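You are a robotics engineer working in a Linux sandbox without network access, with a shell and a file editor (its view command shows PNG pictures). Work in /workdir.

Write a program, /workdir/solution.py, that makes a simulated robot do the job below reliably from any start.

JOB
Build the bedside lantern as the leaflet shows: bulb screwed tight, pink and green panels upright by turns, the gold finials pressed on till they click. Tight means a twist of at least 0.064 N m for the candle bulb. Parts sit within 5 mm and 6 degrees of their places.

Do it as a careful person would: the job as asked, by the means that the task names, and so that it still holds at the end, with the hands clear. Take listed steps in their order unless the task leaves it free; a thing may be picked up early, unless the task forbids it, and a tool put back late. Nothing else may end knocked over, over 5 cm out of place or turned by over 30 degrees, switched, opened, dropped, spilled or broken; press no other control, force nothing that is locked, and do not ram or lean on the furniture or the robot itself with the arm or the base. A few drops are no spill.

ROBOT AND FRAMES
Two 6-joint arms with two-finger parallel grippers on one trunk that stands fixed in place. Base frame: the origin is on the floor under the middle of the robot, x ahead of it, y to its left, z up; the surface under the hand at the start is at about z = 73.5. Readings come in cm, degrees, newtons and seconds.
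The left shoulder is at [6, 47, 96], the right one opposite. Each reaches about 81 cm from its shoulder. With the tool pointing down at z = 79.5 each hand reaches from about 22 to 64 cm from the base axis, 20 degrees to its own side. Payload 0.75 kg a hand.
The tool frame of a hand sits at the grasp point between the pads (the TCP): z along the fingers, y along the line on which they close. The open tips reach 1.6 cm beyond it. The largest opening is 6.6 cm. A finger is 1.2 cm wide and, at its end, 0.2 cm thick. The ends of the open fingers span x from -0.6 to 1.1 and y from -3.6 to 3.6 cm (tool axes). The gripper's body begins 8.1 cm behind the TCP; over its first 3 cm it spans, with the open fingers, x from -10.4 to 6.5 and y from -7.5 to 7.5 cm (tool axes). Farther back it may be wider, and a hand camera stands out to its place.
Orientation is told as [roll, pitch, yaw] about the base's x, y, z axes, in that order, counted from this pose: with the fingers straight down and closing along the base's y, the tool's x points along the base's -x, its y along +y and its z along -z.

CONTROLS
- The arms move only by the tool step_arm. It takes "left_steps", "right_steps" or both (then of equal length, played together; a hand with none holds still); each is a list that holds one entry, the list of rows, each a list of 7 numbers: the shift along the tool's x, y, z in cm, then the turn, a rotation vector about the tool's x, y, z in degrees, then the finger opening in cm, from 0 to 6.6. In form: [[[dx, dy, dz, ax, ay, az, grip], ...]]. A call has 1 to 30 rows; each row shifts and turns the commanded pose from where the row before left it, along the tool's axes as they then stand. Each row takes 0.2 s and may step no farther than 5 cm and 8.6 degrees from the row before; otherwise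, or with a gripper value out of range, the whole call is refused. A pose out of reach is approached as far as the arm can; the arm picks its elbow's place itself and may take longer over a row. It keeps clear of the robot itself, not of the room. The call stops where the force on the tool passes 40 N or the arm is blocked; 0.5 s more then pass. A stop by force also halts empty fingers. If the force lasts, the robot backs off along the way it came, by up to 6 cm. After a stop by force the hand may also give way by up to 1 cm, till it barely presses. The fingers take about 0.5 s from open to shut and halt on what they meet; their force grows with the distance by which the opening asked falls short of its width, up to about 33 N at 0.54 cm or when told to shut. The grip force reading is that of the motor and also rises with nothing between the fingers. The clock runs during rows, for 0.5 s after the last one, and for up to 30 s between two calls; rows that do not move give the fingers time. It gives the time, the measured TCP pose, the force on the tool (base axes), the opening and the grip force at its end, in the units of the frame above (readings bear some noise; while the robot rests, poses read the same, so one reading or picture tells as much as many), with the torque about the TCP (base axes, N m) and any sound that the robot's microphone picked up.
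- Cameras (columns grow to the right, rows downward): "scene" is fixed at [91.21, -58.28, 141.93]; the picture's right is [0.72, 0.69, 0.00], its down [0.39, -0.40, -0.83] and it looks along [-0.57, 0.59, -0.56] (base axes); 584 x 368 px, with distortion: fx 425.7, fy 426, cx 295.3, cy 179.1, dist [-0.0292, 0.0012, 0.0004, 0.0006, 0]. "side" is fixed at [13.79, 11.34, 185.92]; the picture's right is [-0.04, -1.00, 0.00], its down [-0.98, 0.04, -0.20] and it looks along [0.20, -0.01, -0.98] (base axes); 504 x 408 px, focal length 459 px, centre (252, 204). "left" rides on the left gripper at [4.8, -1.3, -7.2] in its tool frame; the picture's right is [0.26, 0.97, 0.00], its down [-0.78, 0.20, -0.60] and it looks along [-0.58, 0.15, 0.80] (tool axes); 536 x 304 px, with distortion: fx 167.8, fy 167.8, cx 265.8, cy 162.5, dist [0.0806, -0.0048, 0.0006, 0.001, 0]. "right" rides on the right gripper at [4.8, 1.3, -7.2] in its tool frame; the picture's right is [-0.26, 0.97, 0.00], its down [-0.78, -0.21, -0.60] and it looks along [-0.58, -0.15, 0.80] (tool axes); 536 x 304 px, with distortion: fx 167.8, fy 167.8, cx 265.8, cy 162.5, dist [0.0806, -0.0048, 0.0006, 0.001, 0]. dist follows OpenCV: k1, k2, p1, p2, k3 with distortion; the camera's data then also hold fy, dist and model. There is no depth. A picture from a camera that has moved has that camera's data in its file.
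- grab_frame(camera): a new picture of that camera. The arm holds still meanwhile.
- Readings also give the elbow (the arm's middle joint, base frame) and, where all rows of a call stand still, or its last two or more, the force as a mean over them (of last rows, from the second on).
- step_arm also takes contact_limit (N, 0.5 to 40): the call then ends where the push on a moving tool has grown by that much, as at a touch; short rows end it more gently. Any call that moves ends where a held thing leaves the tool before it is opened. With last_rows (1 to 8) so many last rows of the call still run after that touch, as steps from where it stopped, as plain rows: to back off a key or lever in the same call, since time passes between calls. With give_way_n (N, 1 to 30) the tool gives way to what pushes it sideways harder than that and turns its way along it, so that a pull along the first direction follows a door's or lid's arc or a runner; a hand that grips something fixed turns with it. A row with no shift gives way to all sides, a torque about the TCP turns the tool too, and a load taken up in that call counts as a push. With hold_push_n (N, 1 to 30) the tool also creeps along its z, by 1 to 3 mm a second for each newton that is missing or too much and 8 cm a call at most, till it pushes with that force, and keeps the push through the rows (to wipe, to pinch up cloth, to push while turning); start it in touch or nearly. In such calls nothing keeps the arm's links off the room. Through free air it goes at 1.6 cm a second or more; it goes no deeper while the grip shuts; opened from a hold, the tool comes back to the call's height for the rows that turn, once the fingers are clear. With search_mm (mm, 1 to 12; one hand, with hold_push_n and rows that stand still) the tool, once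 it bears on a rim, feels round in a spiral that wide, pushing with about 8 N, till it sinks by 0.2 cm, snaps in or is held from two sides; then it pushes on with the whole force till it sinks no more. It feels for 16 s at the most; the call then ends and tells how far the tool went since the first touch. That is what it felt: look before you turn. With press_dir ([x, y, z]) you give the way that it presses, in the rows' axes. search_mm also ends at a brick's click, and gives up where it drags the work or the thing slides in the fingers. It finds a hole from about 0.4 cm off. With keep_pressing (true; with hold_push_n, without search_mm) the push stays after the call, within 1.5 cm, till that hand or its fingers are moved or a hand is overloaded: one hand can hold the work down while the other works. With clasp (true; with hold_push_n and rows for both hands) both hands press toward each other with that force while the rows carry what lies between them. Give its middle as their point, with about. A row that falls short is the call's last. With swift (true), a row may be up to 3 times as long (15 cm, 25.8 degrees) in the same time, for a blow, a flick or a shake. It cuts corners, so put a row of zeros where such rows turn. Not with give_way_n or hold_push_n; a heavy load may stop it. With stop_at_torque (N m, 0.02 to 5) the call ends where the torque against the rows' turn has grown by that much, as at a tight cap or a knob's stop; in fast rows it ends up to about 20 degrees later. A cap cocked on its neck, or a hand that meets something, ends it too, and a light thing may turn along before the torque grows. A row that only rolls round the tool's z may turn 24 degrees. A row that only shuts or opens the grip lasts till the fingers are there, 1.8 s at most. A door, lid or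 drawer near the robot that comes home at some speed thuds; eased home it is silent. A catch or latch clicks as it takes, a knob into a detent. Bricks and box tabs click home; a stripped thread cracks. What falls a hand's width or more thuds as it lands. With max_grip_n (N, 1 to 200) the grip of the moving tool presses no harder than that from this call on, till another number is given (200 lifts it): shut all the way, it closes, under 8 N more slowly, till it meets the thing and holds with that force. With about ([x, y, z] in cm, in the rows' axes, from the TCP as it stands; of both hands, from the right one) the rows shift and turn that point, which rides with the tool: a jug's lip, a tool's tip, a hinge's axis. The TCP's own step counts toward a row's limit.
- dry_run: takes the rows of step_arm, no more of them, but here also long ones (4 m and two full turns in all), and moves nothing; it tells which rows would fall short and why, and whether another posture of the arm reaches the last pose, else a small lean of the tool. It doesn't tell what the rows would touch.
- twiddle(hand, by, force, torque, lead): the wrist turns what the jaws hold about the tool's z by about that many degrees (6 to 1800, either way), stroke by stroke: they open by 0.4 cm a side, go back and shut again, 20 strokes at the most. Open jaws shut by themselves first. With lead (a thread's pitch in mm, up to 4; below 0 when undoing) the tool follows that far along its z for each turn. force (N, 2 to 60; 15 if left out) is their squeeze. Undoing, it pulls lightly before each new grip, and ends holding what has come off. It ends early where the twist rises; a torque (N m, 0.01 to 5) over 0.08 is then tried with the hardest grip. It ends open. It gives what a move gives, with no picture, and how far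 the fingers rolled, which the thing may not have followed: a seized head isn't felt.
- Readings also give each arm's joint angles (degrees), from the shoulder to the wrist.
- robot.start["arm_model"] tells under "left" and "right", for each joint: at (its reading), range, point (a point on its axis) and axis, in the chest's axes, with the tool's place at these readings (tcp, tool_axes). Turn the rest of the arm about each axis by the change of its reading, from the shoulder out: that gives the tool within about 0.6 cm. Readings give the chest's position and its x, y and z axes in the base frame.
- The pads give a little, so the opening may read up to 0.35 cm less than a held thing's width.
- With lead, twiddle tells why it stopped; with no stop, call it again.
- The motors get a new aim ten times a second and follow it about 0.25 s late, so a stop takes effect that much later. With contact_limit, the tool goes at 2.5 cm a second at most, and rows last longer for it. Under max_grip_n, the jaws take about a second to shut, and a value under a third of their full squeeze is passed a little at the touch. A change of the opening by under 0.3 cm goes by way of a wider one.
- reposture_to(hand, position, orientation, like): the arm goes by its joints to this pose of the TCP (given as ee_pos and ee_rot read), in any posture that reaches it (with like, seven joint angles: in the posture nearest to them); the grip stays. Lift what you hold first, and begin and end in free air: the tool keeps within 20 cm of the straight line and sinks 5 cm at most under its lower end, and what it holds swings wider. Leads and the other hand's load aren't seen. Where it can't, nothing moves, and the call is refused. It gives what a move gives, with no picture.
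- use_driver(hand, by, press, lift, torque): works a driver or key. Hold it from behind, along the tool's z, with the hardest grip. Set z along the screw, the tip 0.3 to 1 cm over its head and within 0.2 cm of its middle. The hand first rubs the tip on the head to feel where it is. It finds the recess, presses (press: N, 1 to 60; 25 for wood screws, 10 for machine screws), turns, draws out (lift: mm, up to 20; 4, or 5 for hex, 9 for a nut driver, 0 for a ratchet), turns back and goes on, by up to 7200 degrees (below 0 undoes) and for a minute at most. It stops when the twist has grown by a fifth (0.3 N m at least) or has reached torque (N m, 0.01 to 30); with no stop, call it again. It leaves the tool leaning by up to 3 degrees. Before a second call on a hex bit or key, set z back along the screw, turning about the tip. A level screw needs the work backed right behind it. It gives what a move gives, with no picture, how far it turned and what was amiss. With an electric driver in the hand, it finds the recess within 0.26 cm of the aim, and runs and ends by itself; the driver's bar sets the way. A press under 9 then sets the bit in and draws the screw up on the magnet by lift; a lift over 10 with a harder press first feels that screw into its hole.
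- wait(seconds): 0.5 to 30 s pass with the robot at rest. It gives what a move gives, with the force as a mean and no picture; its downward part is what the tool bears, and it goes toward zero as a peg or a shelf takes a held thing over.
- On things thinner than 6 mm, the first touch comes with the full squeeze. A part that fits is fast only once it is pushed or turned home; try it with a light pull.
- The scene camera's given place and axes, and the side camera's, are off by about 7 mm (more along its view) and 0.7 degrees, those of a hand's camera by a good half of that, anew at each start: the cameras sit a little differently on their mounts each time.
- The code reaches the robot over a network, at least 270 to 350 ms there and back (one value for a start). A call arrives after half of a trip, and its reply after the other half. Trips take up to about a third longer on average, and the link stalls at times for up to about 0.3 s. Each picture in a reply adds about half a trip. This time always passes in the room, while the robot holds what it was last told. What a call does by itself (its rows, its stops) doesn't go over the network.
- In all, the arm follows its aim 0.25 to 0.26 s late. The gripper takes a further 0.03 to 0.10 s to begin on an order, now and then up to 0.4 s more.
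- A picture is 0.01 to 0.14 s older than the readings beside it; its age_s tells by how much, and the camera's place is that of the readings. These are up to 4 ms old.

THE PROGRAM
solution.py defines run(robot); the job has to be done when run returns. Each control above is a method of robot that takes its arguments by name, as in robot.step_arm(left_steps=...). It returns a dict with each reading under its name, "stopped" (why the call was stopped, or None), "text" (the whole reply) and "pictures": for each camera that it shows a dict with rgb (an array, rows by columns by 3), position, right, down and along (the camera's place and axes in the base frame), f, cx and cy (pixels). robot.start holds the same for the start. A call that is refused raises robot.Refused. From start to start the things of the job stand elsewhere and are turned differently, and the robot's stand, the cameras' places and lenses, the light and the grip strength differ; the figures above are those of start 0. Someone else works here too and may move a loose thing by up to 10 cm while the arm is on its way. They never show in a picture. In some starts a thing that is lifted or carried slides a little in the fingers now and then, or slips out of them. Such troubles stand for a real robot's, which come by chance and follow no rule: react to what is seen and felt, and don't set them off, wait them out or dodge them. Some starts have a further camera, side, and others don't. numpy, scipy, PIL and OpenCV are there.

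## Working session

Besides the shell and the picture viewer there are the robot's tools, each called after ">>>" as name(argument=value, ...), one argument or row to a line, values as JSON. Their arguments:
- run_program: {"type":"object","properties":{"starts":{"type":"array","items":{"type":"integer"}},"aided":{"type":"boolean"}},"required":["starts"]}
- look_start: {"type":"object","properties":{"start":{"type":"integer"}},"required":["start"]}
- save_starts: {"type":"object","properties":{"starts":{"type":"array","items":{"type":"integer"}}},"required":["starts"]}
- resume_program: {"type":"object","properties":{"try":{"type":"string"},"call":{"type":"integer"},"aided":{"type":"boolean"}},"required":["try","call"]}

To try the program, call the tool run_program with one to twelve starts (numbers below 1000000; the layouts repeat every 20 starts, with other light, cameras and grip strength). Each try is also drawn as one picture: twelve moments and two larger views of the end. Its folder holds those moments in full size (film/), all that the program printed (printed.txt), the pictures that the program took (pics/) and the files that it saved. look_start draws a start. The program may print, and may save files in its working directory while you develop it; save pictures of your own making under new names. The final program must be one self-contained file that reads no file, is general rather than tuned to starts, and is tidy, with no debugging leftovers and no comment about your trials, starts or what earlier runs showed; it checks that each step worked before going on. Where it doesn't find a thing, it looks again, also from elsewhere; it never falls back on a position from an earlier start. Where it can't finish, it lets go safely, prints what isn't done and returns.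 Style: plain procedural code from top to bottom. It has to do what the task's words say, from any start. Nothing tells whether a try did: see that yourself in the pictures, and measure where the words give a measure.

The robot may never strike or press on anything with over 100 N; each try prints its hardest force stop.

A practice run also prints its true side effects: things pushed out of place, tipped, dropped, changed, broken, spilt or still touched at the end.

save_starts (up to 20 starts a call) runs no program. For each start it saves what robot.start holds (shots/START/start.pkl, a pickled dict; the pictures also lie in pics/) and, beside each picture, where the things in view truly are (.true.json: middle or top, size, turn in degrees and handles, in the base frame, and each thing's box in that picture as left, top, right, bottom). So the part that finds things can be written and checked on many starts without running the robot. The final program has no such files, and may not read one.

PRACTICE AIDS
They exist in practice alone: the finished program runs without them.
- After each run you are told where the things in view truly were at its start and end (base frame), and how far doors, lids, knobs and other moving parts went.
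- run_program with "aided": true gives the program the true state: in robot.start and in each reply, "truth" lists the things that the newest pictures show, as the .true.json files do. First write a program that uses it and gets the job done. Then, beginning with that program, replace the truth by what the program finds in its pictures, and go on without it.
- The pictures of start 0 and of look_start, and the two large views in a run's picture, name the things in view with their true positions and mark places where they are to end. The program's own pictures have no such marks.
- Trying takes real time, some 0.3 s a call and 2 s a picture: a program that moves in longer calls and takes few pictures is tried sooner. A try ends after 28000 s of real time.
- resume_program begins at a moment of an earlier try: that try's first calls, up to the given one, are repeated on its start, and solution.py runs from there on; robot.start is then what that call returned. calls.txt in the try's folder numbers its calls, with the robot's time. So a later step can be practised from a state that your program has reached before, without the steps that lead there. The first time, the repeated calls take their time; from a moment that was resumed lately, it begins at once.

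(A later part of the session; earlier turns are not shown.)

```bash
cd /workdir && cat src/p3.py
```

```text
# ---------------------------------------------------------------- what is known

STATE_SIZE = 6 * 56
PLAY = np.array([0.06, 0.06, 0.06, 0.1, 0.1, 0.1])     # degrees of error that come and go in each joint
FADE = 10                                              # degrees of travel over which they change
known = {}      # the filter: "mean" and "cov" of the corrections to all poses
things = {}     # name -> kind, parent, pose in the parent, and place in the filter
arms = {}       # side -> joint readings, commanded pose, opening and what the hand holds


class Trouble(Exception):
    """A step didn't work."""


def declare(name, spread, kind=None, parent=None, pose=np.eye(4), pivot=None):
    """Enters a thing into the filter, or enters it anew.

    The spread tells how unsure its pose is, along and about the parent's axes: 3 x cm, 3 x degrees."""
    taken = {thing["slot"].start for other, thing in things.items() if other != name}
    first = min(set(range(0, STATE_SIZE, 6)) - taken)
    slot, pivot = slice(first, first + 6), pose[:3, 3] if pivot is None else pivot
    things[name] = {"kind": kind, "parent": parent, "pivot": pivot, "pose": shift(*-pivot) @ pose, "slot": slot}
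    known["mean"][slot] = known["cov"][slot] = known["cov"][:, slot] = 0
    loosen(name, spread)


def loosen(name, spread):
    slot = things[name]["slot"]
    known["cov"][slot, slot] += np.diag(spread) ** 2


def joint_errors(side, load):
    offset, flex, play = (known["mean"][things[f"{side} {what}"]["slot"]] for what in ("offset", "flex", "play"))
    return (offset + flex * load + play) * DEG


def locate(name):
    """True pose of a thing or hand, and how its twist follows from the filter's state."""
    if name is None:
        return np.eye(4), np.zeros((6, STATE_SIZE))
    if name in SIDES:
        angles = arms[name]["angles"]
        load = chain(name, angles)[2]
        pose, twists, _ = chain(name, angles + joint_errors(name, load))
        jacobian = np.zeros((6, STATE_SIZE))
        for what, gain in (("offset", 1), ("flex", load), ("play", 1)):
            jacobian[:, things[f"{name} {what}"]["slot"]] = twists * gain * DEG
        return pose, jacobian
    if name not in things:
        raise Trouble(f"the {name} isn't to be seen")
    thing = things[name]
    pose, jacobian = locate(thing["parent"])
    change = known["mean"][thing["slot"]]
    pose = pose @ shift(*thing["pivot"] + change[:3])
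    axes = pose[:3, :3]
    jacobian[:, thing["slot"]] = np.block([[axes, np.cross(pose[:3, 3], axes.T).T * DEG], [0 * axes, axes * DEG]])
    return pose @ turn(change[3:] * DEG) @ thing["pose"], jacobian


def pose_of(name):
    return locate(name)[0]


def present(name):
    """Whether it is known where a thing is."""
    return name is None or name in SIDES or (name in things and present(things[name]["parent"]))


def bodies():
    return [name for name, thing in things.items() if thing["kind"] and present(name)]


def family(name):
    """A thing and all that rests on it."""
    return [name] + [member for other in things if things[other]["parent"] == name for member in family(other)]


def loose(name):
    return things[name]["parent"] in (None, "mat")


def carrier(name):
    """The hand that a thing rides on, if any."""
    parent = things[name]["parent"]
    return parent if parent in SIDES or parent is None else carrier(parent)


# ---------------------------------------------------------------- pictures

def camera_pose(picture):
    pose = shift(*picture["position"])
    pose[:3, :3] = np.transpose([picture["right"], picture["down"], picture["along"]])
    return pose


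def project(picture, eye, points):
    """Pixels of these points, and which of them lie in the picture."""
    local = apply(inverse(eye), points)
    depth = np.maximum(local[..., 2], 1e-3)
    x, y = np.clip(local[..., 0] / depth, -2.2, 2.2), np.clip(local[..., 1] / depth, -2.2, 2.2)
    k1, k2, p1, p2, _ = picture["dist"] if picture.get("dist") is not None else np.zeros(5)
    r2 = x * x + y * y
    gain = 1 + k1 * r2 + k2 * r2 * r2
    u = picture["f"] * (x * gain + 2 * p1 * x * y + p2 * (r2 + 2 * x * x)) + picture["cx"]
    v = picture.get("fy", picture["f"]) * (y * gain + p1 * (r2 + 2 * y * y) + 2 * p2 * x * y) + picture["cy"]
    height, width = picture["rgb"].shape[:2]
    inside = (local[..., 2] > 1) & (u > 2) & (u < width - 3) & (v > 2) & (v < height - 3)
    return np.stack([u, v], -1).astype(np.float32), inside


def sample(image, pixels):
    return cv2.remap(image, pixels[..., 0], pixels[..., 1], cv2.INTER_CUBIC, borderMode=cv2.BORDER_REPLICATE)


def ramp(value, low, high):
    return np.clip((value - low) / (high - low), 0, 1)


def likeness(chroma, colour):
    """How surely each pixel has this colour."""
    warm, yellow, light = np.moveaxis(chroma, -1, 0)[:3]
    total = light / CHROMA[2, 0] + 30
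    warm, yellow = warm / total, yellow / total
    if colour == "teal":
        return ramp(warm, -0.005, -0.025) * ramp(yellow, 0.1, 0.07)
    if colour == "red":
        return ramp(warm - 1.2 * yellow, 0.015, 0.05)
    if colour == "pink":
        return ramp(warm - 1.2 * yellow, 0.015, 0.05) * ramp(warm, 0.26, 0.18)
    if colour == "green":
        return ramp(yellow, 0.06, 0.09) * ramp(warm, 0.035, 0.015)
    if colour == "white":
        return ramp(abs(warm), 0.04, 0.02) * ramp(yellow, 0.07, 0.045) * ramp(total, 300, 420)
    if colour == "wood":
        return ramp(yellow, 0.08, 0.11) * ramp(warm, 0.05, 0.08) * ramp(warm, 0.25, 0.2)
    return ramp(yellow - 0.5 * warm, 0.08, 0.16) * ramp(warm, -0.02, 0.02)


def cast(origin, targets, poses):
    """For rays from origin through targets: where each first meets a body (1 at the target), and its colour."""
    nearest = np.full(len(targets), np.inf)
    colour = np.full(len(targets), COLOUR_INDEX["other"])
    for name, pose in poses.items():
        model = SHAPES[things[name]["kind"]]
        start = apply(inverse(pose), origin)
        rays = (targets - origin) @ pose[:3, :3] + 1e-12
        ends = (model["low"] - start) / rays, (model["high"] - start) / rays
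        close = np.flatnonzero(np.minimum(*ends).max(1) <= np.maximum(*ends).min(1))
        for piece in model["solids"] if len(close) else ():
            slope = rays[close] @ piece["faces"][:, :3].T + 1e-12
            reach = -(piece["faces"] @ [*start, 1]) / slope
            enter, leave = np.where(slope < 0, reach, -np.inf).max(1), np.where(slope > 0, reach, np.inf).min(1)
            hit = (enter < leave) & (enter > 0) & (enter < nearest[close])
            nearest[close[hit]], colour[close[hit]] = enter[hit], piece["colour"]
    return nearest, colour


def outlines(picture, eye, names):
    """Samples of the outlines that the named bodies should show, with the colour step across each."""
    poses = {name: pose_of(name) for name in bodies()}
    origin, columns = eye[:3, 3], []
    for k, name in enumerate(names):
        model, pose = SHAPES[things[name]["kind"]], poses[name]
        point, step, first, second = np.split(model["edges"], 4, axis=1)
        ray = point - apply(inverse(pose), origin)
        rim = (ray * first).sum(1) * (ray * second).sum(1) < 0
        rim[rim] = project(picture, eye, apply(pose, point[rim]))[1]
        across = np.cross(step[rim], unit(ray[rim]))
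        normal = unit(across * np.sign((across * (first + second)[rim]).sum(1))[:, None])
        colour = np.array([piece["colour"] for piece in model["solids"]])[model["piece"][rim]]
        columns.append((np.full(rim.sum(), k), point[rim], normal, length(across), colour,
                        apply(pose, point[rim]), normal @ pose[:3, :3].T))
    owner, point, normal, span, colour, world, outward = (np.concatenate(column) for column in zip(*columns))
    pixel = 0.01 / (length(project(picture, eye, world + 0.01 * outward)[0] - project(picture, eye, world)[0]) + 1e-6)
    probes = world + np.array([-0.8, 0.8, -2.4, 2.4])[:, None, None] * outward * pixel[:, None]
    depth, seen = (result.reshape(4, -1) for result in cast(origin, probes.reshape(-1, 3), poses))
    behind = (depth - 1) * length(world - origin)
    step = PALETTE[seen[0]] - PALETTE[seen[1]]
    step[:, 3] *= np.array([things[name]["kind"] == "finial" for name in names])[owner]
    paper = np.array([COLOUR_INDEX.get(things[name]["kind"], -1) for name in names])[owner]
    own = ((seen[0] == colour) & (behind[0] > -1.5)) | ((seen[0] == paper) & (behind[0] > -5))
    keep = own & (behind[1] > -0.6) & (length(step) > 22)
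    weight = np.minimum(span / pixel, 4) / 4 * np.where((seen[0] == seen[2]) & (seen[1] == seen[3]), 1, 0.25)
    edges = {"owner": owner, "point": point, "normal": normal, "pixel": pixel, "weight": weight,
             "step": step / (length(step)[:, None] ** 2 + 1e-6), "inner": seen[0], "outer": seen[1]}
    return {key: value[keep] for key, value in edges.items()}


def place_edges(edges, names, camera):
    """The samples as they now lie, and how a change of the state would shift each across its outline."""
    eye, eye_jacobian = locate(camera)
    poses, jacobians = (np.array(column) for column in zip(*map(locate, names)))
    poses = poses[edges["owner"]]
    world = np.einsum("nij,nj->ni", poses[:, :3, :3], edges["point"]) + poses[:, :3, 3]
    outward = np.einsum("nij,nj->ni", poses[:, :3, :3], edges["normal"])
    levers = np.hstack([outward, np.cross(world, outward)]) / edges["pixel"][:, None]
    rows = np.zeros((len(world), STATE_SIZE))
    for k, jacobian in enumerate(jacobians):
        rows[edges["owner"] == k] = levers[edges["owner"] == k] @ (jacobian - eye_jacobian)
    return eye, world, outward * edges["pixel"][:, None], rows


def seek_edges(picture, eye, world, outward, edges, radius):
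    """How many pixels outward of each sample its colour step lies, and whether there is one."""
    offsets = np.linspace(-1, 1, 33) * radius[:, None]
    half = np.maximum(0.8, radius / 12)[:, None]
    probes = (world[:, None] + at[..., None] * outward[:, None] for at in (offsets - half, offsets + half))
    inner, outer = (sample(picture["chroma"], project(picture, eye, points)[0]) for points in probes)
    response = np.einsum("nsc,nc->ns", inner - outer, edges["step"])
    peaks = np.zeros_like(response)
    peaks[:, 1:-1] = response[:, 1:-1] * (response[:, 1:-1] >= np.maximum(response[:, :-2], response[:, 2:]))
    peaks /= 0.25 + np.maximum(inner[..., 2], outer[..., 2]) / 48
    best = np.argmax(np.minimum(peaks, 0.3 + 0.2 * peaks) * np.exp(-0.7 * np.linspace(-1, 1, 33) ** 2), 1)
    offset, peak = offsets[np.arange(len(world)), best], peaks[np.arange(len(world)), best]
    inside = sample(picture["chroma"], project(picture, eye, (world + (offset[:, None] - 3) * outward)[None])[0])[0]
    return offset, (peak > 0.1) & ((edges["inner"] != COLOUR_INDEX["teal"]) | (likeness(inside, "teal") > 0.3))


def correct(picture, camera, names):
    """Corrects the filter by a picture, seeking the outlines widely at first and then ever more narrowly."""
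    prior, cov = known["mean"].copy(), known["cov"]
    drift = np.inf
    for scale in (2.5, 1.6, 1.0, 0.6, 0.35, 0.2, 0, 0, 0):
        if drift > 1.5:
            edges, drift = outlines(picture, pose_of(camera), names), 0
        if len(edges["owner"]) == 0:
            return {}
        eye, world, outward, rows = place_edges(edges, names, camera)
        used = np.flatnonzero(abs(rows).sum(0) * np.diag(cov) > 0)
        rows, gain = rows[:, used], cov[:, used]
        radius = np.clip(scale * np.sqrt(abs((rows @ gain[used]) * rows).sum(1)), 2.5, 36)
        offset, found = seek_edges(picture, eye, world, outward, edges, radius)
        target, miss = offset + rows @ (known["mean"] - prior)[used], offset
        for softness in (0.6, 0.35, 0.25):
            weight = found * edges["weight"] / ((softness * radius) ** 2 + miss ** 2) / 2
            information = rows.T @ (rows * weight[:, None])
            mix = gain @ np.linalg.inv(np.eye(len(used)) + information @ gain[used])
            change = mix @ (rows.T @ (weight * target))
            miss = target - rows @ change[used]
        known["mean"] = prior + change
        moved = np.percentile(abs(miss - offset), 99)
        drift += moved
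        if radius.max() == 2.5 and moved < 0.25:
            break
    cov = cov - mix @ information @ gain.T
    known["cov"] = (cov + cov.T) / 2
    good = edges["weight"] * found * (abs(miss) < 1.2)
    due, met = (np.bincount(edges["owner"], amount, len(names)) for amount in (edges["weight"], good))
    return {name: (due[k], met[k] / due[k]) for k, name in enumerate(names) if due[k] > 0}


def prepare(picture, camera):
    smooth = cv2.GaussianBlur(picture["rgb"].astype(np.float32), (0, 0), 0.5)
    return {**picture, "camera": camera, "chroma": chroma_of(smooth)}


def take_readings(reply):
    for side in SIDES:
        arm = arms[side]
        arm["read"] = read_pose(reply, side)
        arm["opening"] = reply[side + "_opening"]
        arm["force"] = np.array(reply[side + "_contact_force"])
        set_angles(side, joints_for(side, arm["read"]))
        for sign, mark in ((-1, "-"), (1, "+")):
            things[f"{side} finger{mark}"]["pivot"] = Y * sign * arm["opening"] / 2


def set_angles(side, angles):
    """Takes new joint readings; the play that was measured in the joints fades as they move."""
    arm, slot = arms[side], things[side + " play"]["slot"]
    kept = np.exp(-abs(angles - arm.get("angles", angles)).max() / (FADE * DEG))
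    arm["angles"] = angles
    known["mean"][slot] *= kept
    known["cov"][slot] *= kept
    known["cov"][:, slot] *= kept
    loosen(side + " play", PLAY * np.sqrt(1 - kept ** 2))


def set_up(start):
    things.clear()
    known.update(mean=np.zeros(STATE_SIZE), cov=np.zeros((STATE_SIZE, STATE_SIZE)), snapped=False, busy="right",
                 done=set(), faint=[], berth=0.0)
    for side in SIDES:
        mount = inverse(read_pose(start, side)) @ camera_pose(start["pictures"][side])
        arms[side] = {"mount": mount, "held": None, "grip": 6.6, "way": np.ones(6), "aim": None, "watching": False}
        declare(side + " offset", [0.6, 0.6, 0.8, 2, 2, 3])
        declare(side + " flex", [0, 0.2, 0.2, 0.5, 0.5, 0])
        declare(side + " play", PLAY)
        declare(side + " camera", [0.35, 0.35, 0.6, 0.4, 0.4, 0.4], parent=side, pose=mount)
        for mark in "-+":
            declare(f"{side} finger{mark}", [0, 0.02, 0, 0, 0, 0], "finger" + mark, side)
    take_readings(start)
```

```bash
cd /workdir && cat src/p5.py
```

```text
# ---------------------------------------------------------------- moving

REACH = 59.7                                               # from the shoulder to the wrist
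LIMITS = np.array([[-170, -95, 20, -100, 12, -165], [170, 67, 170, 100, 120, 165]]) * DEG
SAG = np.array([0, 1.55, 1.2, 5.3, 3.3, 0])                # degrees that each joint yields to the arm's weight
FRICTION = np.array([0.12, 0.21, 0.46, 0.1, 0.16, 0.12])   # degrees by which each joint trails its aim
DRAG = np.array([0, 0.82, 0, 0, 0, 0])                     # and how that grows with the weight
STIFFNESS = np.array([43, 265, 227, 10, 37, 10]) * 100.0   # N cm per radian
TRUNK_FRONT, TRUNK_TOP = 18.5, 90                          # the hands stay out of the room behind and below these


def listen(reply):
    """Notes whether a finial has snapped on, or has popped off again."""
    for sound in re.findall("snap|click|pop", " ".join(re.findall("heard:.*", reply.get("text", "")))):
        known["snapped"] = sound != "pop"
    return reply


def call(robot, control, **arguments):
    try:
        take_readings(reply := listen(getattr(robot, control)(**arguments)))
    except robot.Refused as refusal:
        raise Trouble(f"a move was refused: {refusal}") from refusal
    return reply


def wanted_readings(side, pose):
    angles = joints_for(side, pose)
    return angles - joint_errors(side, chain(side, angles)[2])


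def stretch(side, pose):
    return length(apply(pose, -LINKS[5]) - SHOULDER[side])


def reachable(side, pose):
    angles, hand = joints_for(side, pose), apply(pose, SHAPES["hand"]["cloud"])
    return (stretch(side, pose) <= REACH + 0.01 and (angles > LIMITS[0]).all() and (angles < LIMITS[1]).all()
            and not ((hand[:, 0] < TRUNK_FRONT + known["berth"]) & (hand[:, 2] < TRUNK_TOP)).any())


def leaned(side, pose, pivot):
    """This pose, leaned toward the shoulder about a pivot just as far as is needed to reach it."""
    axis = unit(np.cross(Z, SHOULDER[side] - pivot))
    for _ in range(20):
        excess = stretch(side, pose) - REACH
        if excess < 0.005:
            break
        pose = shift(*pivot) @ turn(axis * excess / length(apply(pose, -LINKS[5]) - pivot)) @ shift(*-pivot) @ pose
    return pose


def command_for(side, readings):
    """The pose to command so that the soft joints, moving on as they last did, come to these readings."""
    load = chain(side, readings)[2]
    angles = readings + (arms[side]["way"] * (FRICTION + DRAG * abs(load)) - SAG * load) * DEG
    angles[2] = max(angles[2], LIMITS[0, 2])
    return chain(side, angles)[0]


def resume_control(robot, side):
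    """Sets the commanded pose anew, to where the arm now stands."""
    arm = arms[side]
    for _ in range(4):
        arm["command"], arm["aim"] = command_for(side, arm["angles"]), None
        position, angles = arm["command"][:3, 3], np.insert(joints_for(side, arm["command"]) / DEG, 2, 0)
        orientation = Rotation.from_matrix((arm["command"] @ DOWN)[:3, :3]).as_euler("xyz", degrees=True)
        try:
            call(robot, "reposture_to", hand=side, position=position.tolist(), orientation=orientation.tolist(),
                 like=angles.tolist())
            return
        except Trouble:
            call(robot, "step_arm", **{side + "_steps": [rows_to(side, shift(z=2) @ arm["command"])]})


def rows_to(side, command):
    arm, rows = arms[side], []
    change = inverse(arm["command"]) @ command
    rotation = rotation_of(change)
    count = int(max(length(change[:3, 3]) / 4.9, length(rotation) / (8.4 * DEG))) + 1
    for k in range(count):
        step = apply(turn(-rotation * k / count), change[:3, 3] / count)
        rows.append([*step.tolist(), *(rotation / count / DEG).tolist(), float(arm["grip"])])
    arm["command"] = command
    return rows


def eased(side, waypoints, pace):
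    """Joint readings, one set per row, along these waypoints: at most pace cm a row, slower at both ends."""
    waypoints = np.array(waypoints)
    poses = [chain(side, angles)[0] for angles in waypoints]
    costs = [max(length(b[:3, 3] - a[:3, 3]), length(rotation_of(inverse(a) @ b)) / DEG / 2.2,
                 abs(after - before).max() / DEG / 3.5, 1e-6) / pace
             for a, b, before, after in zip(poses, poses[1:], waypoints, waypoints[1:])]
    marks = np.concatenate([[0], np.cumsum(costs)])
    count = int(marks[-1] + 2 * min(1, marks[-1]) ** 0.5) + 1
    speeds = np.minimum(np.minimum(np.arange(count) + 1, np.arange(count, 0, -1) - 0.4) / 3, 1)
    times = np.cumsum(speeds) / speeds.sum() * marks[-1]
    return np.transpose([np.interp(times, marks, column) for column in waypoints.T])


def rows_along(side, path, pace):
    """Rows that take the hand through a list of true poses."""
    arm, rows = arms[side], []
    here = arm["angles"] if arm["aim"] is None else arm["aim"]
    for readings in eased(side, [here] + [wanted_readings(side, pose) for pose in path], pace):
        arm["way"] = np.where(abs(readings - here) > 0.01 * DEG, np.sign(readings - here), arm["way"])
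        rows += rows_to(side, command_for(side, readings))
        here = readings
    arm["aim"] = here
    return rows


def play(robot, side, rows, **options):
    known["busy"] = side
    for first in range(0, len(rows), 30):
        reply = call(robot, "step_arm", **{side + "_steps": [rows[first:first + 30]]}, **options)
        if reply["stopped"] or "out of reach" in reply["text"]:
            known["berth"] += 0.7 * ("robot's body" in reply["text"])
            resume_control(robot, side)
            raise Trouble(f"the {side} arm was stopped: {reply['stopped'] or 'out of reach'}")


def follow(robot, side, path, pace=3.2, onward=False):
    """Takes the hand through a list of poses: from where it is, or onward from where it was last aimed."""
    if not onward:
        arms[side]["aim"] = None
    play(robot, side, rows_along(side, path, pace))


def push(robot, side, force, point):
    """Has the hand push down on a point that it touches, without pushing it sideways."""
    arm = arms[side]
    torques = chain(side, arm["angles"])[1].T @ [0, 0, -force, *np.cross(point, -force * Z)]
    arm["way"] = np.clip(torques / force / 3, -1, 1)
    angles = joints_for(side, command_for(side, arm["angles"]))
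    play(robot, side, rows_to(side, chain(side, angles + torques / STIFFNESS)[0]))


def set_grip(robot, side, opening, **options):
    arms[side]["grip"] = opening
    play(robot, side, [[0, 0, 0, 0, 0, 0, float(opening)]], **options)


def look(robot, side, free=True):
    """Takes a picture and corrects the filter by it.  After a free move, also learns how the arm's aim drifts."""
    arm = arms[side]
    picture = prepare(listen(robot.grab_frame(camera=side))["pictures"][side], side)
    loosen(side + " offset", [0.02] * 6)
    picture["match"] = learn_from(picture)
    if free and arm["aim"] is not None:
        gain = 0.2 / max(1, length((arm["read"] - chain(side, arm["aim"])[0])[:3, 3]) / 0.5)
        arm["command"] = chain(side, joints_for(side, arm["command"]) + gain * (arm["angles"] - arm["aim"]))[0]
    arm["aim"] = None
    return picture


# ---------------------------------------------------------------- keeping clear

SAFE_HEIGHT = MAT_TOP + 21.5
RIM = np.array([[x, y, 0] for x in np.linspace(-1, 1, 65) for y in np.linspace(-1, 1, 175)
                if max(abs(x), abs(y)) == 1]) * [*MAT_HALF + 1, 0]
LEAFLET = np.array([[18 + 0.6 * z, y, z] for y in np.arange(-40, 41, 2.0) for z in np.arange(0, 26, 2.0)])


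def obstacles(*ignored):
    """Points on everything that stands in the room."""
    clouds = [apply(pose_of(name), SHAPES[things[name]["kind"]]["cloud"]) for name in bodies()
              if name != "mat" and name not in ignored and not carrier(name)]
    return np.vstack([*clouds, apply(pose_of("mat"), np.vstack([RIM, LEAFLET]))])


def outfit(opening, load=None):
    """The shapes that move with a hand, each with its pose in the tool frame; load is one more such pair."""
    parts = [("hand", np.eye(4)), ("finger-", shift(0, -opening / 2)), ("finger+", shift(0, opening / 2))]
    return parts + [load] if load else parts


def load_of(side):
    name = arms[side]["held"]
    return name and (things[name]["kind"], inverse(pose_of(side)) @ pose_of(name))


def lowest(pose, parts):
    return min(apply(pose @ at, SHAPES[kind]["points"])[:, 2].min() for kind, at in parts)


def clearance(side, pose, parts, cloud):
    """How far the forearm and what moves with the hand keep from these points, up to 2 cm."""
    angles = joints_for(side, pose)
    forearm = shift(*apply(pose, -LINKS[5])) @ turn(Z * SIGN[side] * angles[0]) @ turn(Y * (angles[1] + angles[2]))
    least = 2.0
    for kind, at in [("forearm", forearm)] + [(kind, pose @ at) for kind, at in parts]:
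        model, local = SHAPES[kind], apply(inverse(at), cloud)
        local = local[((local > model["low"] - least) & (local < model["high"] + least)).all(1)]
        for piece in model["solids"] if len(local) else ():
            least = min(least, (local @ piece["faces"][:, :3].T + piece["faces"][:, 3]).max(1).min())
    return least


def rising(side, pose, parts, depth):
    """Poses from this one up to the safe height; where the reach ends, they lean about a point below."""
    path, pivot = [pose], (pose @ parts[-1][1])[:3, 3] - Z * depth
    while lowest(path[-1], parts) < SAFE_HEIGHT and len(path) < 30:
        rise = 1.5 * len(path)
        path.append(leaned(side, shift(z=rise) @ pose, pivot + Z * rise))
    return path


def way_up(side, pose, parts, cloud):
    """The roomiest path from this pose to the safe height, and what its narrows cost."""
    best = np.inf, rising(side, pose, parts, 0)
    for aside, depth in itertools.product((0, 2.5, -2.5) if parts[-1][0] in PANELS else (0,), (0, 300)):
        path = [pose @ shift(0, aside * k / 2) for k in range(2) if aside]
        path += rising(side, pose @ shift(0, aside), parts, depth)
        cost = 0.1 * abs(aside)
        for step in path:
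            room = clearance(side, step, parts, cloud) if reachable(side, step) else -9
            cost += 0.3 * max(0, 1.3 - room) ** 2 + 20 * max(0, 0.15 - room)
            if cost >= best[0]:
                break
        else:
            best = cost, path
        if best[0] < 0.25:
            break
    return best


def joint_line(side, start, end):
    first, last = np.clip([joints_for(side, start), joints_for(side, end)], *LIMITS)
    return [chain(side, angles)[0] for angles in np.linspace(first, last, int(abs(last - first).max() / (4 * DEG)) + 2)]


def crossing(side, start, goal, parts):
    """A path between two poses at the safe height that keeps above it."""
    floor = min(SAFE_HEIGHT, lowest(start, parts), lowest(goal, parts)) - 0.7
    for rise in (0, 2, 5, 10, 15):
        ends = [leaned(side, shift(z=rise) @ pose, pose[:3, 3] - 300 * Z) for pose in (start, goal)]
        line = joint_line(side, *ends)
        if min(lowest(pose, parts) for pose in line) > floor:
            break
    return line + [goal]


def rise(robot, side, pace=2.4):
    """Takes the hand, and what it holds, up to the safe height."""
    parts = outfit(arms[side]["opening"], load_of(side))
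    path = way_up(side, pose_of(side), parts, obstacles())[1]
    if len(path) > 1:
        follow(robot, side, path[1:], pace)


def cross(robot, side, goal, opening=None):
    """Takes the hand to a pose at or above the safe height, and opens it on the way."""
    parts = outfit(arms[side]["opening"], load_of(side))
    if lowest(pose_of(side), parts) < SAFE_HEIGHT - 1:
        rise(robot, side)
    arms[side].update(grip=arms[side]["grip"] if opening is None else opening, watching=False)
    follow(robot, side, crossing(side, pose_of(side), goal, parts))


def hand_over(side, point, tilt=0, twist=0):
    """Tool pose at a point, facing away from the shoulder (or twisted from that) and tilted outward."""
    return shift(*point) @ spin(heading(point - SHOULDER[side]) + twist) @ pitch(-tilt) @ DOWN


def park(robot, side):
    pose = hand_over(side, np.array([30.0, -44 * SIGN[side], 112]))
    if length(pose_of(side)[:3, 3] - pose[:3, 3]) > 4:
        cross(robot, side, pose)


def make_room(robot, side, spot):
    """Parks a hand, unless it is watching well away from this spot."""
    if not arms[side]["watching"] or length((pose_of(side)[:3, 3] - spot)[:2]) < 24:
        park(robot, side)


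def watch(robot, side):
    """Brings a hand to where its camera sees the base from the side, or parks it if there is no such place."""
    way = (pose_of("base")[:3, 3] - SHOULDER[side]) * [1, 1, 0]
    pose = hand_over(side, SHOULDER[side] + way - 29 * unit(way) + 7 * Z, 38)
    if length(way) < 50 or not reachable(side, pose):
        park(robot, side)
    elif length(pose_of(side)[:3, 3] - pose[:3, 3]) > 4:
        cross(robot, side, pose, 6.6)
        arms[side]["watching"] = True


def view_of(side, point, distance, twist=0):
    """Tool pose from which the hand's camera sees a point well clear of the fingers."""
    point = np.maximum(point, [TRUNK_FRONT, -np.inf, 0])
    pose = hand_over(side, point, -10, twist - 0.8 * heading(point - SHOULDER[side]))
    pose = leaned(side, pose @ shift(-4.8 + 0.2 * distance, 0, 7.2 - distance), point)
    return rising(side, pose, outfit(6.6, load_of(side)), 300)[-1]
```

```bash
cd /workdir && cat src/p2.py src/p4.py
```

```text
# ---------------------------------------------------------------- shapes

COLOURS = {"red": (115, 25, 22), "teal": (85, 100, 93), "wood": (175, 135, 80), "cream": (195, 170, 110),
           "gold": (115, 85, 20), "white": (140, 135, 127), "pink": (150, 110, 108), "green": (120, 125, 75),
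           "steel": (80, 88, 82), "maroon": (45, 13, 12), "black": (12, 12, 11), "other": (110, 105, 95)}
COLOUR_INDEX = {name: k for k, name in enumerate(COLOURS)}
CHROMA = np.array([[1, -1, 0], [0, 1, -1], [0.12, 0.12, 0.12]], np.float32)


def chroma_of(rgb):
    """Warmth, yellowness and lightness of colours, and how golden they are whatever the light."""
    warm, yellow, light = np.moveaxis(rgb @ CHROMA.T, -1, 0)
    golden = (yellow - 0.5 * warm) / (light / CHROMA[2, 0] + 30)
    return np.stack([warm, yellow, light, 600 * np.clip(golden, 0.02, 0.19)], -1).astype(np.float32)


PALETTE = chroma_of(np.array(list(COLOURS.values())))

PANELS = ("pink", "green")
HOLDERS = {"post": "cup", "pink": "stand", "green": "stand"}
MAT_TOP, TABLE_TOP = 74.4, 73.5
MAT_HALF = np.array([15.1, 42.6])
RING = 8.0
CORNERS = [spin(60 * k) @ shift(RING) for k in range(6)]
SLOTS = [spin(60 * k + 30) @ shift(RING * np.cos(30 * DEG)) @ spin(90) for k in range(6)]


def solid(colour, points, traced=True):
    """A convex piece: its faces, and samples of its edges with the normals of the two faces at each."""
    hull = ConvexHull(points)
    samples = []
    for face, (corners, neighbours) in enumerate(zip(hull.simplices, hull.neighbors)):
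        for k, other in enumerate(neighbours):
            normals = hull.equations[[face, other], :3]
            if face < other and normals[0] @ normals[1] < 0.99999:
                start, end = points[np.delete(corners, k)]
                count = int(length(end - start) / 0.6) + 1
                step = (end - start) / count
                along = start + (np.arange(count)[:, None] + 0.5) * step
                samples.append(np.hstack([along, np.tile([*step, *normals.ravel()], (count, 1))]))
    return {"colour": COLOUR_INDEX[colour], "faces": np.unique(hull.equations.round(6), axis=0),
            "edges": np.vstack(samples) if traced else np.zeros((0, 12)), "points": points,
            "cloud": np.vstack([points, np.vstack(samples)[:, :3]])}


def lathe(colour, profile, at=np.eye(4), sides=20, traced=True):
    angles = np.arange(sides) * 2 * np.pi / sides
    points = [[radius * np.cos(a), radius * np.sin(a), z] for radius, z in profile for a in angles]
    return solid(colour, apply(at, points), traced)


def block(colour, half_x, half_y, low, high, at=np.eye(4), traced=True):
    corners = list(itertools.product((-half_x, half_x), (-half_y, half_y), (low, high)))
    return solid(colour, apply(at, corners), traced)


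def finger(sign):
    """A finger, with its pad in the plane y = 0."""
    tip = np.array([[0.682, 0.06, 1.835], [-0.262, 0.002, 1.667], [1.441, 1.781, -2], [-1.591, 0.373, -2],
                    [1.441, 0.373, -2], [-0.8, 1.781, -2]])
    profile = (0.5, -2), (1.8, -2), (2.7, -3), (3.4, -6), (0.5, -6)
    root = np.array([[x, y, z] for x in (-1.8, 1.7) for y, z in profile])
    return [solid("black", tip * [1, sign, 1]), solid("black", root * [1, sign, 1], False)]


def panel(colour):
    return [block("red", 2.93, 0.21, 0, 13.5),
            *[block(colour, 2.5, 0.005, 1.2, 12.9, shift(0, y)) for y in (-0.21, 0.21)]]


def shape(solids):
    points = np.vstack([piece["points"] for piece in solids])
    cloud = np.vstack([piece["cloud"] for piece in solids])
    cloud = cloud[np.unique((cloud / 0.5).round(), axis=0, return_index=True)[1]]
    return {"solids": solids, "edges": np.vstack([piece["edges"] for piece in solids]),
            "piece": np.concatenate([np.full(len(piece["edges"]), k) for k, piece in enumerate(solids)]),
            "points": points, "cloud": cloud, "low": points.min(0), "high": points.max(0)}


SHAPES = {kind: shape(solids) for kind, solids in {
    "mat": [block("teal", *MAT_HALF, -0.01, 0), block("cream", *(MAT_HALF + 1), -0.9, -0.01, traced=False),
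            block("wood", *(MAT_HALF + [5, 20]), -2, -0.9, traced=False)],
    "base": [lathe("red", [(10.33, 0), (10.33, 1.86), (10.17, 2)], sides=6),
             lathe("white", [(1.34, 2), (1.34, 5.4)]), lathe("white", [(1.61, 2), (1.61, 3.3)]),
             *[lathe("red", [(0.92, 2), (0.92, 3.97)], corner) for corner in CORNERS],
             *[block("red", 3.1, 0.8, 2, 3.4, slot) for slot in SLOTS]],
    "crown": [*[piece for colour, low, high in (("maroon", 0, -0.01), ("red", 1, 0)) for piece in (
                  *[lathe(colour, [(1.1, 1.05 * low), (1.1, 1.06 + high)], corner) for corner in CORNERS],
                  *[block(colour, 3.3, 0.59, 0.96 * low, 0.97 + high, slot) for slot in SLOTS],
                  *[block(colour, 7.2, 0.29, 0.17 + 0.64 * low, 0.82 + high, spin(60 * k)) for k in range(3)])],
              lathe("maroon", [(1.21, 0), (1.21, 1.05)]), lathe("maroon", [(0.87, 1), (0.87, 2.9)]),
              lathe("red", [(0.87, 2.9), (1.2, 3.17), (0.61, 3.85)])],
    "post": [lathe("red", [(0.42, 0), (0.42, 2)]), lathe("red", [(0.7, 1.96), (0.7, 13.76)]),
             lathe("red", [(0.32, 13.5), (0.32, 15.63), (0.08, 16.06)]),
             lathe("gold", [(0.73, 2.7), (0.73, 3.05)]), lathe("gold", [(0.73, 12.65), (0.73, 13.03)])],
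    "cup": [lathe("wood", [(1.06, 0), (1.06, 1.6)])],
    "pink": panel("pink"),
    "green": panel("green"),
    "stand": [block("wood", 2.47, 0.86, 0, 1.32)],
    "finial": [lathe("gold", [(0.84, 0), (0.84, 1.15)]),
               lathe("gold", [(0.78, 1.15), (0.92, 1.42), (0.74, 1.85), (0.44, 2.13), (0.1, 2.38)])],
    "bulb": [lathe("steel", [(0.62, 0), (0.62, 2.2)]),
             lathe("white", [(0.97, 2.2), (1.77, 4.2), (1.77, 5.8), (0.81, 8.2), (0.1, 8.85)])],
    "ring": [lathe("wood", [(1.45, 0), (1.45, 1.4)])],
    "hand": [block("black", 2.6, 7.5, -12, -8.1), block("black", 3.2, 3.2, -24, -12),
             block("black", 2.2, 2.8, -11, -7, shift(4.4)), block("black", 4.2, 2.6, -16, -9, shift(-6.3))],
    "forearm": [block("black", 3, 3, -30, 2)],
    "finger-": finger(-1),
    "finger+": finger(1),
}.items()}


# ---------------------------------------------------------------- finding things

CELL = 0.4
GRID = np.stack(np.meshgrid(np.arange(6, 84, CELL), np.arange(-80, 80, CELL), indexing="ij"), -1)


def ring_of(radius, z, count=8, phase=0):
    angles = phase * DEG + np.arange(count) * 2 * np.pi / count
    return np.stack([radius * np.cos(angles), radius * np.sin(angles), np.full(count, z)], 1)


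def frame_of(margin):
    half_x, half_y = MAT_HALF + margin
    return np.array([[sign * half_x, y, 0] for sign in (-1, 1) for y in np.linspace(-40, 40, 14)]
                    + [[x, sign * half_y, 0] for sign in (-1, 1) for x in np.linspace(-13, 13, 9)])


def paper_probes(colour):
    face = np.array([[x, 0, z] for x in (-1.8, 0, 1.8) for z in (3, 6, 9, 12)])
    rim = np.array([[x, 0, z] for x in (-2.7, 2.7) for z in (3, 6, 9, 12)] + [[x, 0, 13.2] for x in (-2, 0, 2)])
    return [(colour, 1, face), ("red", 0.5, rim), ("red", -0.5, rim * [1.45, 1, 1])]


# For each kind: a colour, whether it is due (+) or not (-), and the points where that holds.
PROBES = {
    "mat": [("teal", 0.5, frame_of(-0.6)), ("teal", 0.5, frame_of(-2)),
            ("teal", -0.5, frame_of(0.6)), ("teal", -0.5, frame_of(2))],
    "base": [("red", 0.5, ring_of(9.6, 2, 6)), ("red", 0.5, ring_of(4.5, 2, 6)), ("red", -0.5, ring_of(10, 2, 6, 30)),
             ("white", 0.5, ring_of(1, 5))],
    "crown": [("red", 0.5, ring_of(8.5, 1, 6)), ("red", 0.5, ring_of(6.9, 1, 6, 30)),
              ("red", -0.5, ring_of(4.4, 1, 6, 30)), ("red", -0.5, ring_of(8.6, 1, 6, 30))],
    "pink": paper_probes("pink"),
    "green": paper_probes("green"),
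    "post": [("red", 1, np.array([[0, 0, z] for z in (4, 6, 8, 10, 12)])),
             ("red", -0.7, np.vstack([ring_of(1.6, z) for z in (4, 8, 12)]))],
    "bulb": [("white", 1, np.vstack([ring_of(0.7, z, 4) for z in (4.5, 6, 7.5)])),
             ("white", -1, np.vstack([ring_of(3.2, z) for z in (4.5, 6)]))],
    "ring": [("wood", 1, ring_of(1.1, 1.5)), ("wood", -0.6, ring_of(0.2, 1.5, 3)), ("wood", -0.4, ring_of(2.2, 1.5))],
    "finial": [("gold", 1, np.vstack([ring_of(0.4, z, 4) for z in (0.5, 1.5)])), ("gold", -1, ring_of(1.9, 1))],
}


def turned(first, last, step, pose=np.eye(4)):
    return [spin(angle) @ pose for angle in np.arange(first, last, step)]


def lying(middle, radius, slope=0):
    return turned(0, 360, 15, shift(z=radius) @ pitch(90 + slope) @ shift(z=-middle))


# For each kind, the ways in which it may rest on the table.
UPRIGHT = [np.eye(4)]
RESTS = {"base": [turned(0, 60, 4)], "crown": [turned(0, 60, 4)], "ring": [UPRIGHT],
         "pink": [turned(0, 180, 10)], "green": [turned(0, 180, 10)], "bulb": [UPRIGHT, lying(4.2, 1.77, -15)],
         "post": [UPRIGHT, lying(8, 0.73)], "finial": [UPRIGHT, lying(1.1, 0.85)]}


def lies(pose):
    return pose[2, 2] < 0.9


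def ground(points):
    """Height of what lies under these points: the mat or the table."""
    if "mat" not in things:
        return np.full(points.shape[:-1], MAT_TOP)
    mat = pose_of("mat")
    return np.where((abs((points[..., :2] - mat[:2, 3]) @ mat[:2, :2]) < MAT_HALF + 1.45).all(-1), MAT_TOP, TABLE_TOP)


def recall(picture):
    """Sets the arm that took a picture as it then stood, and notes where its camera was."""
    side, picture["eye"] = picture["camera"], camera_pose(picture)
    if side in SIDES:
        set_angles(side, joints_for(side, picture["eye"] @ inverse(arms[side]["mount"])))
        picture["eye"] = pose_of(side + " camera")


def unexplained(picture):
    """Mask of the pixels that show neither a known body nor the black robot."""
    recall(picture)
    mask = (picture["chroma"][..., 2] > 8).astype(np.float32)
    for name in bodies():
        for piece in SHAPES[things[name]["kind"]]["solids"] if name != "mat" else ():
            pixels, inside = project(picture, picture["eye"], apply(pose_of(name), piece["points"]))
            if inside.any():
                cv2.fillConvexPoly(mask, cv2.convexHull(pixels.round().astype(np.int32)), 0)
    return cv2.erode(mask, np.ones((3, 3)))


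def score_map(kind, pictures, rests):
    """For each cell of the table: how well the colours agree with this kind there, and in which of these poses."""
    masks = [unexplained(picture) for picture in pictures]
    colours = {colour for colour, _, _ in PROBES[kind]}
    maps = [{colour: np.dstack([likeness(picture["chroma"], colour) * mask, mask]) for colour in colours}
            for picture, mask in zip(pictures, masks)]
    layers, scores = {}, []
    for rest in rests:
        score = np.zeros(GRID.shape[:2], np.float32)
        for colour, weight, points in PROBES[kind]:
            for x, y, z in apply(rest, points):
                level = round(2 * z) / 2
                if (colour, level) not in layers:
                    plane = np.dstack([GRID, ground(GRID) + level])
                    total = np.array([0.1, 0.6], np.float32)
                    for picture, images in zip(pictures, maps):
                        pixels, inside = project(picture, picture["eye"], plane)
                        total = total + np.clip(sample(images[colour], pixels), 0, 1) * inside[..., None]
                    layers[colour, level] = total[..., 0] / total[..., 1]
                cells = -round(x / CELL), -round(y / CELL)
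                score += weight / len(points) * np.roll(layers[colour, level], cells, (0, 1))
        scores.append(score)
    return np.max(scores, 0), np.argmax(scores, 0)


def proposals(kind, pictures, rests):
    """Poses of things of this kind that the pictures may show, the likeliest first."""
    score, choice = score_map(kind, pictures, rests)
    if "mat" in things:
        on_mat = (GRID - pose_of("mat")[:2, 3]) @ pose_of("mat")[:2, :2]
        score *= ramp(((abs(on_mat) - MAT_HALF) / [12, 24]).max(2), 1, 0) ** 0.5
    while score.max() > 0.2:
        cell = np.unravel_index(np.argmax(score), score.shape)
        yield shift(*GRID[cell], ground(GRID[cell])) @ rests[choice[cell]]
        score[length(GRID - GRID[cell]) < max(2.0, SHAPES[kind]["high"][0])] = 0


def learn_from(picture, names=None):
    side = picture["camera"]
    recall(picture)
    names = [name for name in names or bodies() if "finger" not in name or carrier(name) == side]
    return correct(picture, side + " camera", names)


def snapshot():
    return known["mean"].copy(), known["cov"].copy(), dict(things)


def go_back(saved):
    known["mean"], known["cov"] = saved[0].copy(), saved[1].copy()
    things.clear()
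    things.update(saved[2])


def agreement(names, pictures):
    """How much outline of these things the pictures should show, and the share of it that they do."""
    saved = snapshot()
    matches = [match for picture in pictures for match in learn_from(picture, names).values()]
    go_back(saved)
    due = sum(amount for amount, _ in matches)
    return due, sum(amount * share for amount, share in matches) / (due + 5)


def paper_of(name, pictures):
    """The colour that a panel's paper shows in these pictures."""
    points = apply(pose_of(name), [[x, 0, z] for x in np.linspace(-2, 2, 5) for z in np.linspace(2, 12, 11)])
    votes = dict.fromkeys(PANELS, 0)
    for picture in pictures:
        recall(picture)
        origin = picture["eye"][:3, 3]
        pixels, inside = project(picture, picture["eye"], points[None])
        hidden = cast(origin, points, {other: pose_of(other) for other in bodies() if other != name})[0] < 1
        facing = ramp(abs(unit(points - origin) @ pose_of(name)[:3, 1]), 0.06, 0.3)
        for colour in PANELS:
            votes[colour] += (likeness(sample(picture["chroma"], pixels), colour) * inside * ~hidden * facing).sum()
    note("paper", name, votes["pink"], votes["green"])
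    return max(votes, key=votes.get) if max(votes.values()) > 2 + 1.5 * min(votes.values()) else None


def fit(name, parent, pose, pictures):
    """Enters a thing near this pose and fits it to the pictures.  Gives the share of its outline that they show."""
    kind = name.split()[0]
    spread = [0.05, 0.05, 0.1, 1, 1, 1] if parent else [0.4, 0.4, 0.02, 0, 0, 15 if kind == "finial" else 6]
    declare(name, spread, kind, parent, pose, apply(pose, Z * SHAPES[kind]["high"][2] / 2 * (parent is None)))
    for picture in pictures:
        learn_from(picture, family(name))
    return agreement(family(name), pictures)[1] * (kind not in PANELS or paper_of(name, pictures) == kind)


def try_rests(name, pictures, margin):
    """Tries whether a loose finial fits the pictures better, by this margin, when it stands or lies in another way."""
    pose, (due, share) = pose_of(name), agreement([name], pictures)
    middle, standing = apply(pose, 1.1 * Z), not lies(pose)
    if standing and share > 0.95 * due / (due + 5):
        return
    before, best = snapshot(), (share + margin, snapshot())
    for rest in [spin(heading(pose[:3, 0]) * standing)] + RESTS["finial"][1][::3]:
        other = fit(name, None, shift(*middle[:2], ground(middle)) @ rest, pictures)
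        if other > best[0]:
            best = other, snapshot()
        go_back(before)
    go_back(best[1])
    note("rests", name, share, best[0], pose_of(name)[:3, 2])


def overlaps(name):
    """Whether a thing on the table takes the room of another."""
    def points_of(other):
        return apply(pose_of(other), SHAPES[things[other]["kind"]]["cloud"])
    others = [points_of(other) for other in bodies() if other.split()[0] in RESTS and other not in family(name)]
    return bool(others) and np.mean(KDTree(np.vstack(others)).query(points_of(name))[0] < 0.6) > 0.3


def find(names, pictures, seats):
    """Enters things of one kind under these names, where the pictures show some that aren't yet known."""
    kind, fits = names[0].split()[0], []
    groups = [zip(itertools.repeat(None), proposals(kind, pictures, rests)) for rests in RESTS[kind]]
    for group in groups + [seats]:
        wanted = len(names) - sum(share > 0.7 and kind != "finial" for share, _, _ in fits)
        for parent, pose in itertools.islice(group, max(0, 2 * wanted + 4)):
            if wanted <= 0:
                break
            for each in turned(0, 360, 60 if len(family(names[0])) > 1 else 360):
                saved = snapshot()
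                fits.append((fit(names[0], parent, pose @ each, pictures), parent, pose @ each))
                note("find", names[0], fits[-1][0], pose_of(names[0])[:3, 3], pose[2, 2])
                go_back(saved)
                wanted -= fits[-1][0] > 0.7
    for share, parent, pose in sorted(fits, key=lambda entry: -entry[0]):
        saved, name = snapshot(), next((name for name in names if name not in things), None)
        if name and share > 0.4 and (fit(name, parent, pose, pictures) < 0.55 or (parent is None and overlaps(name))):
            go_back(saved)
```

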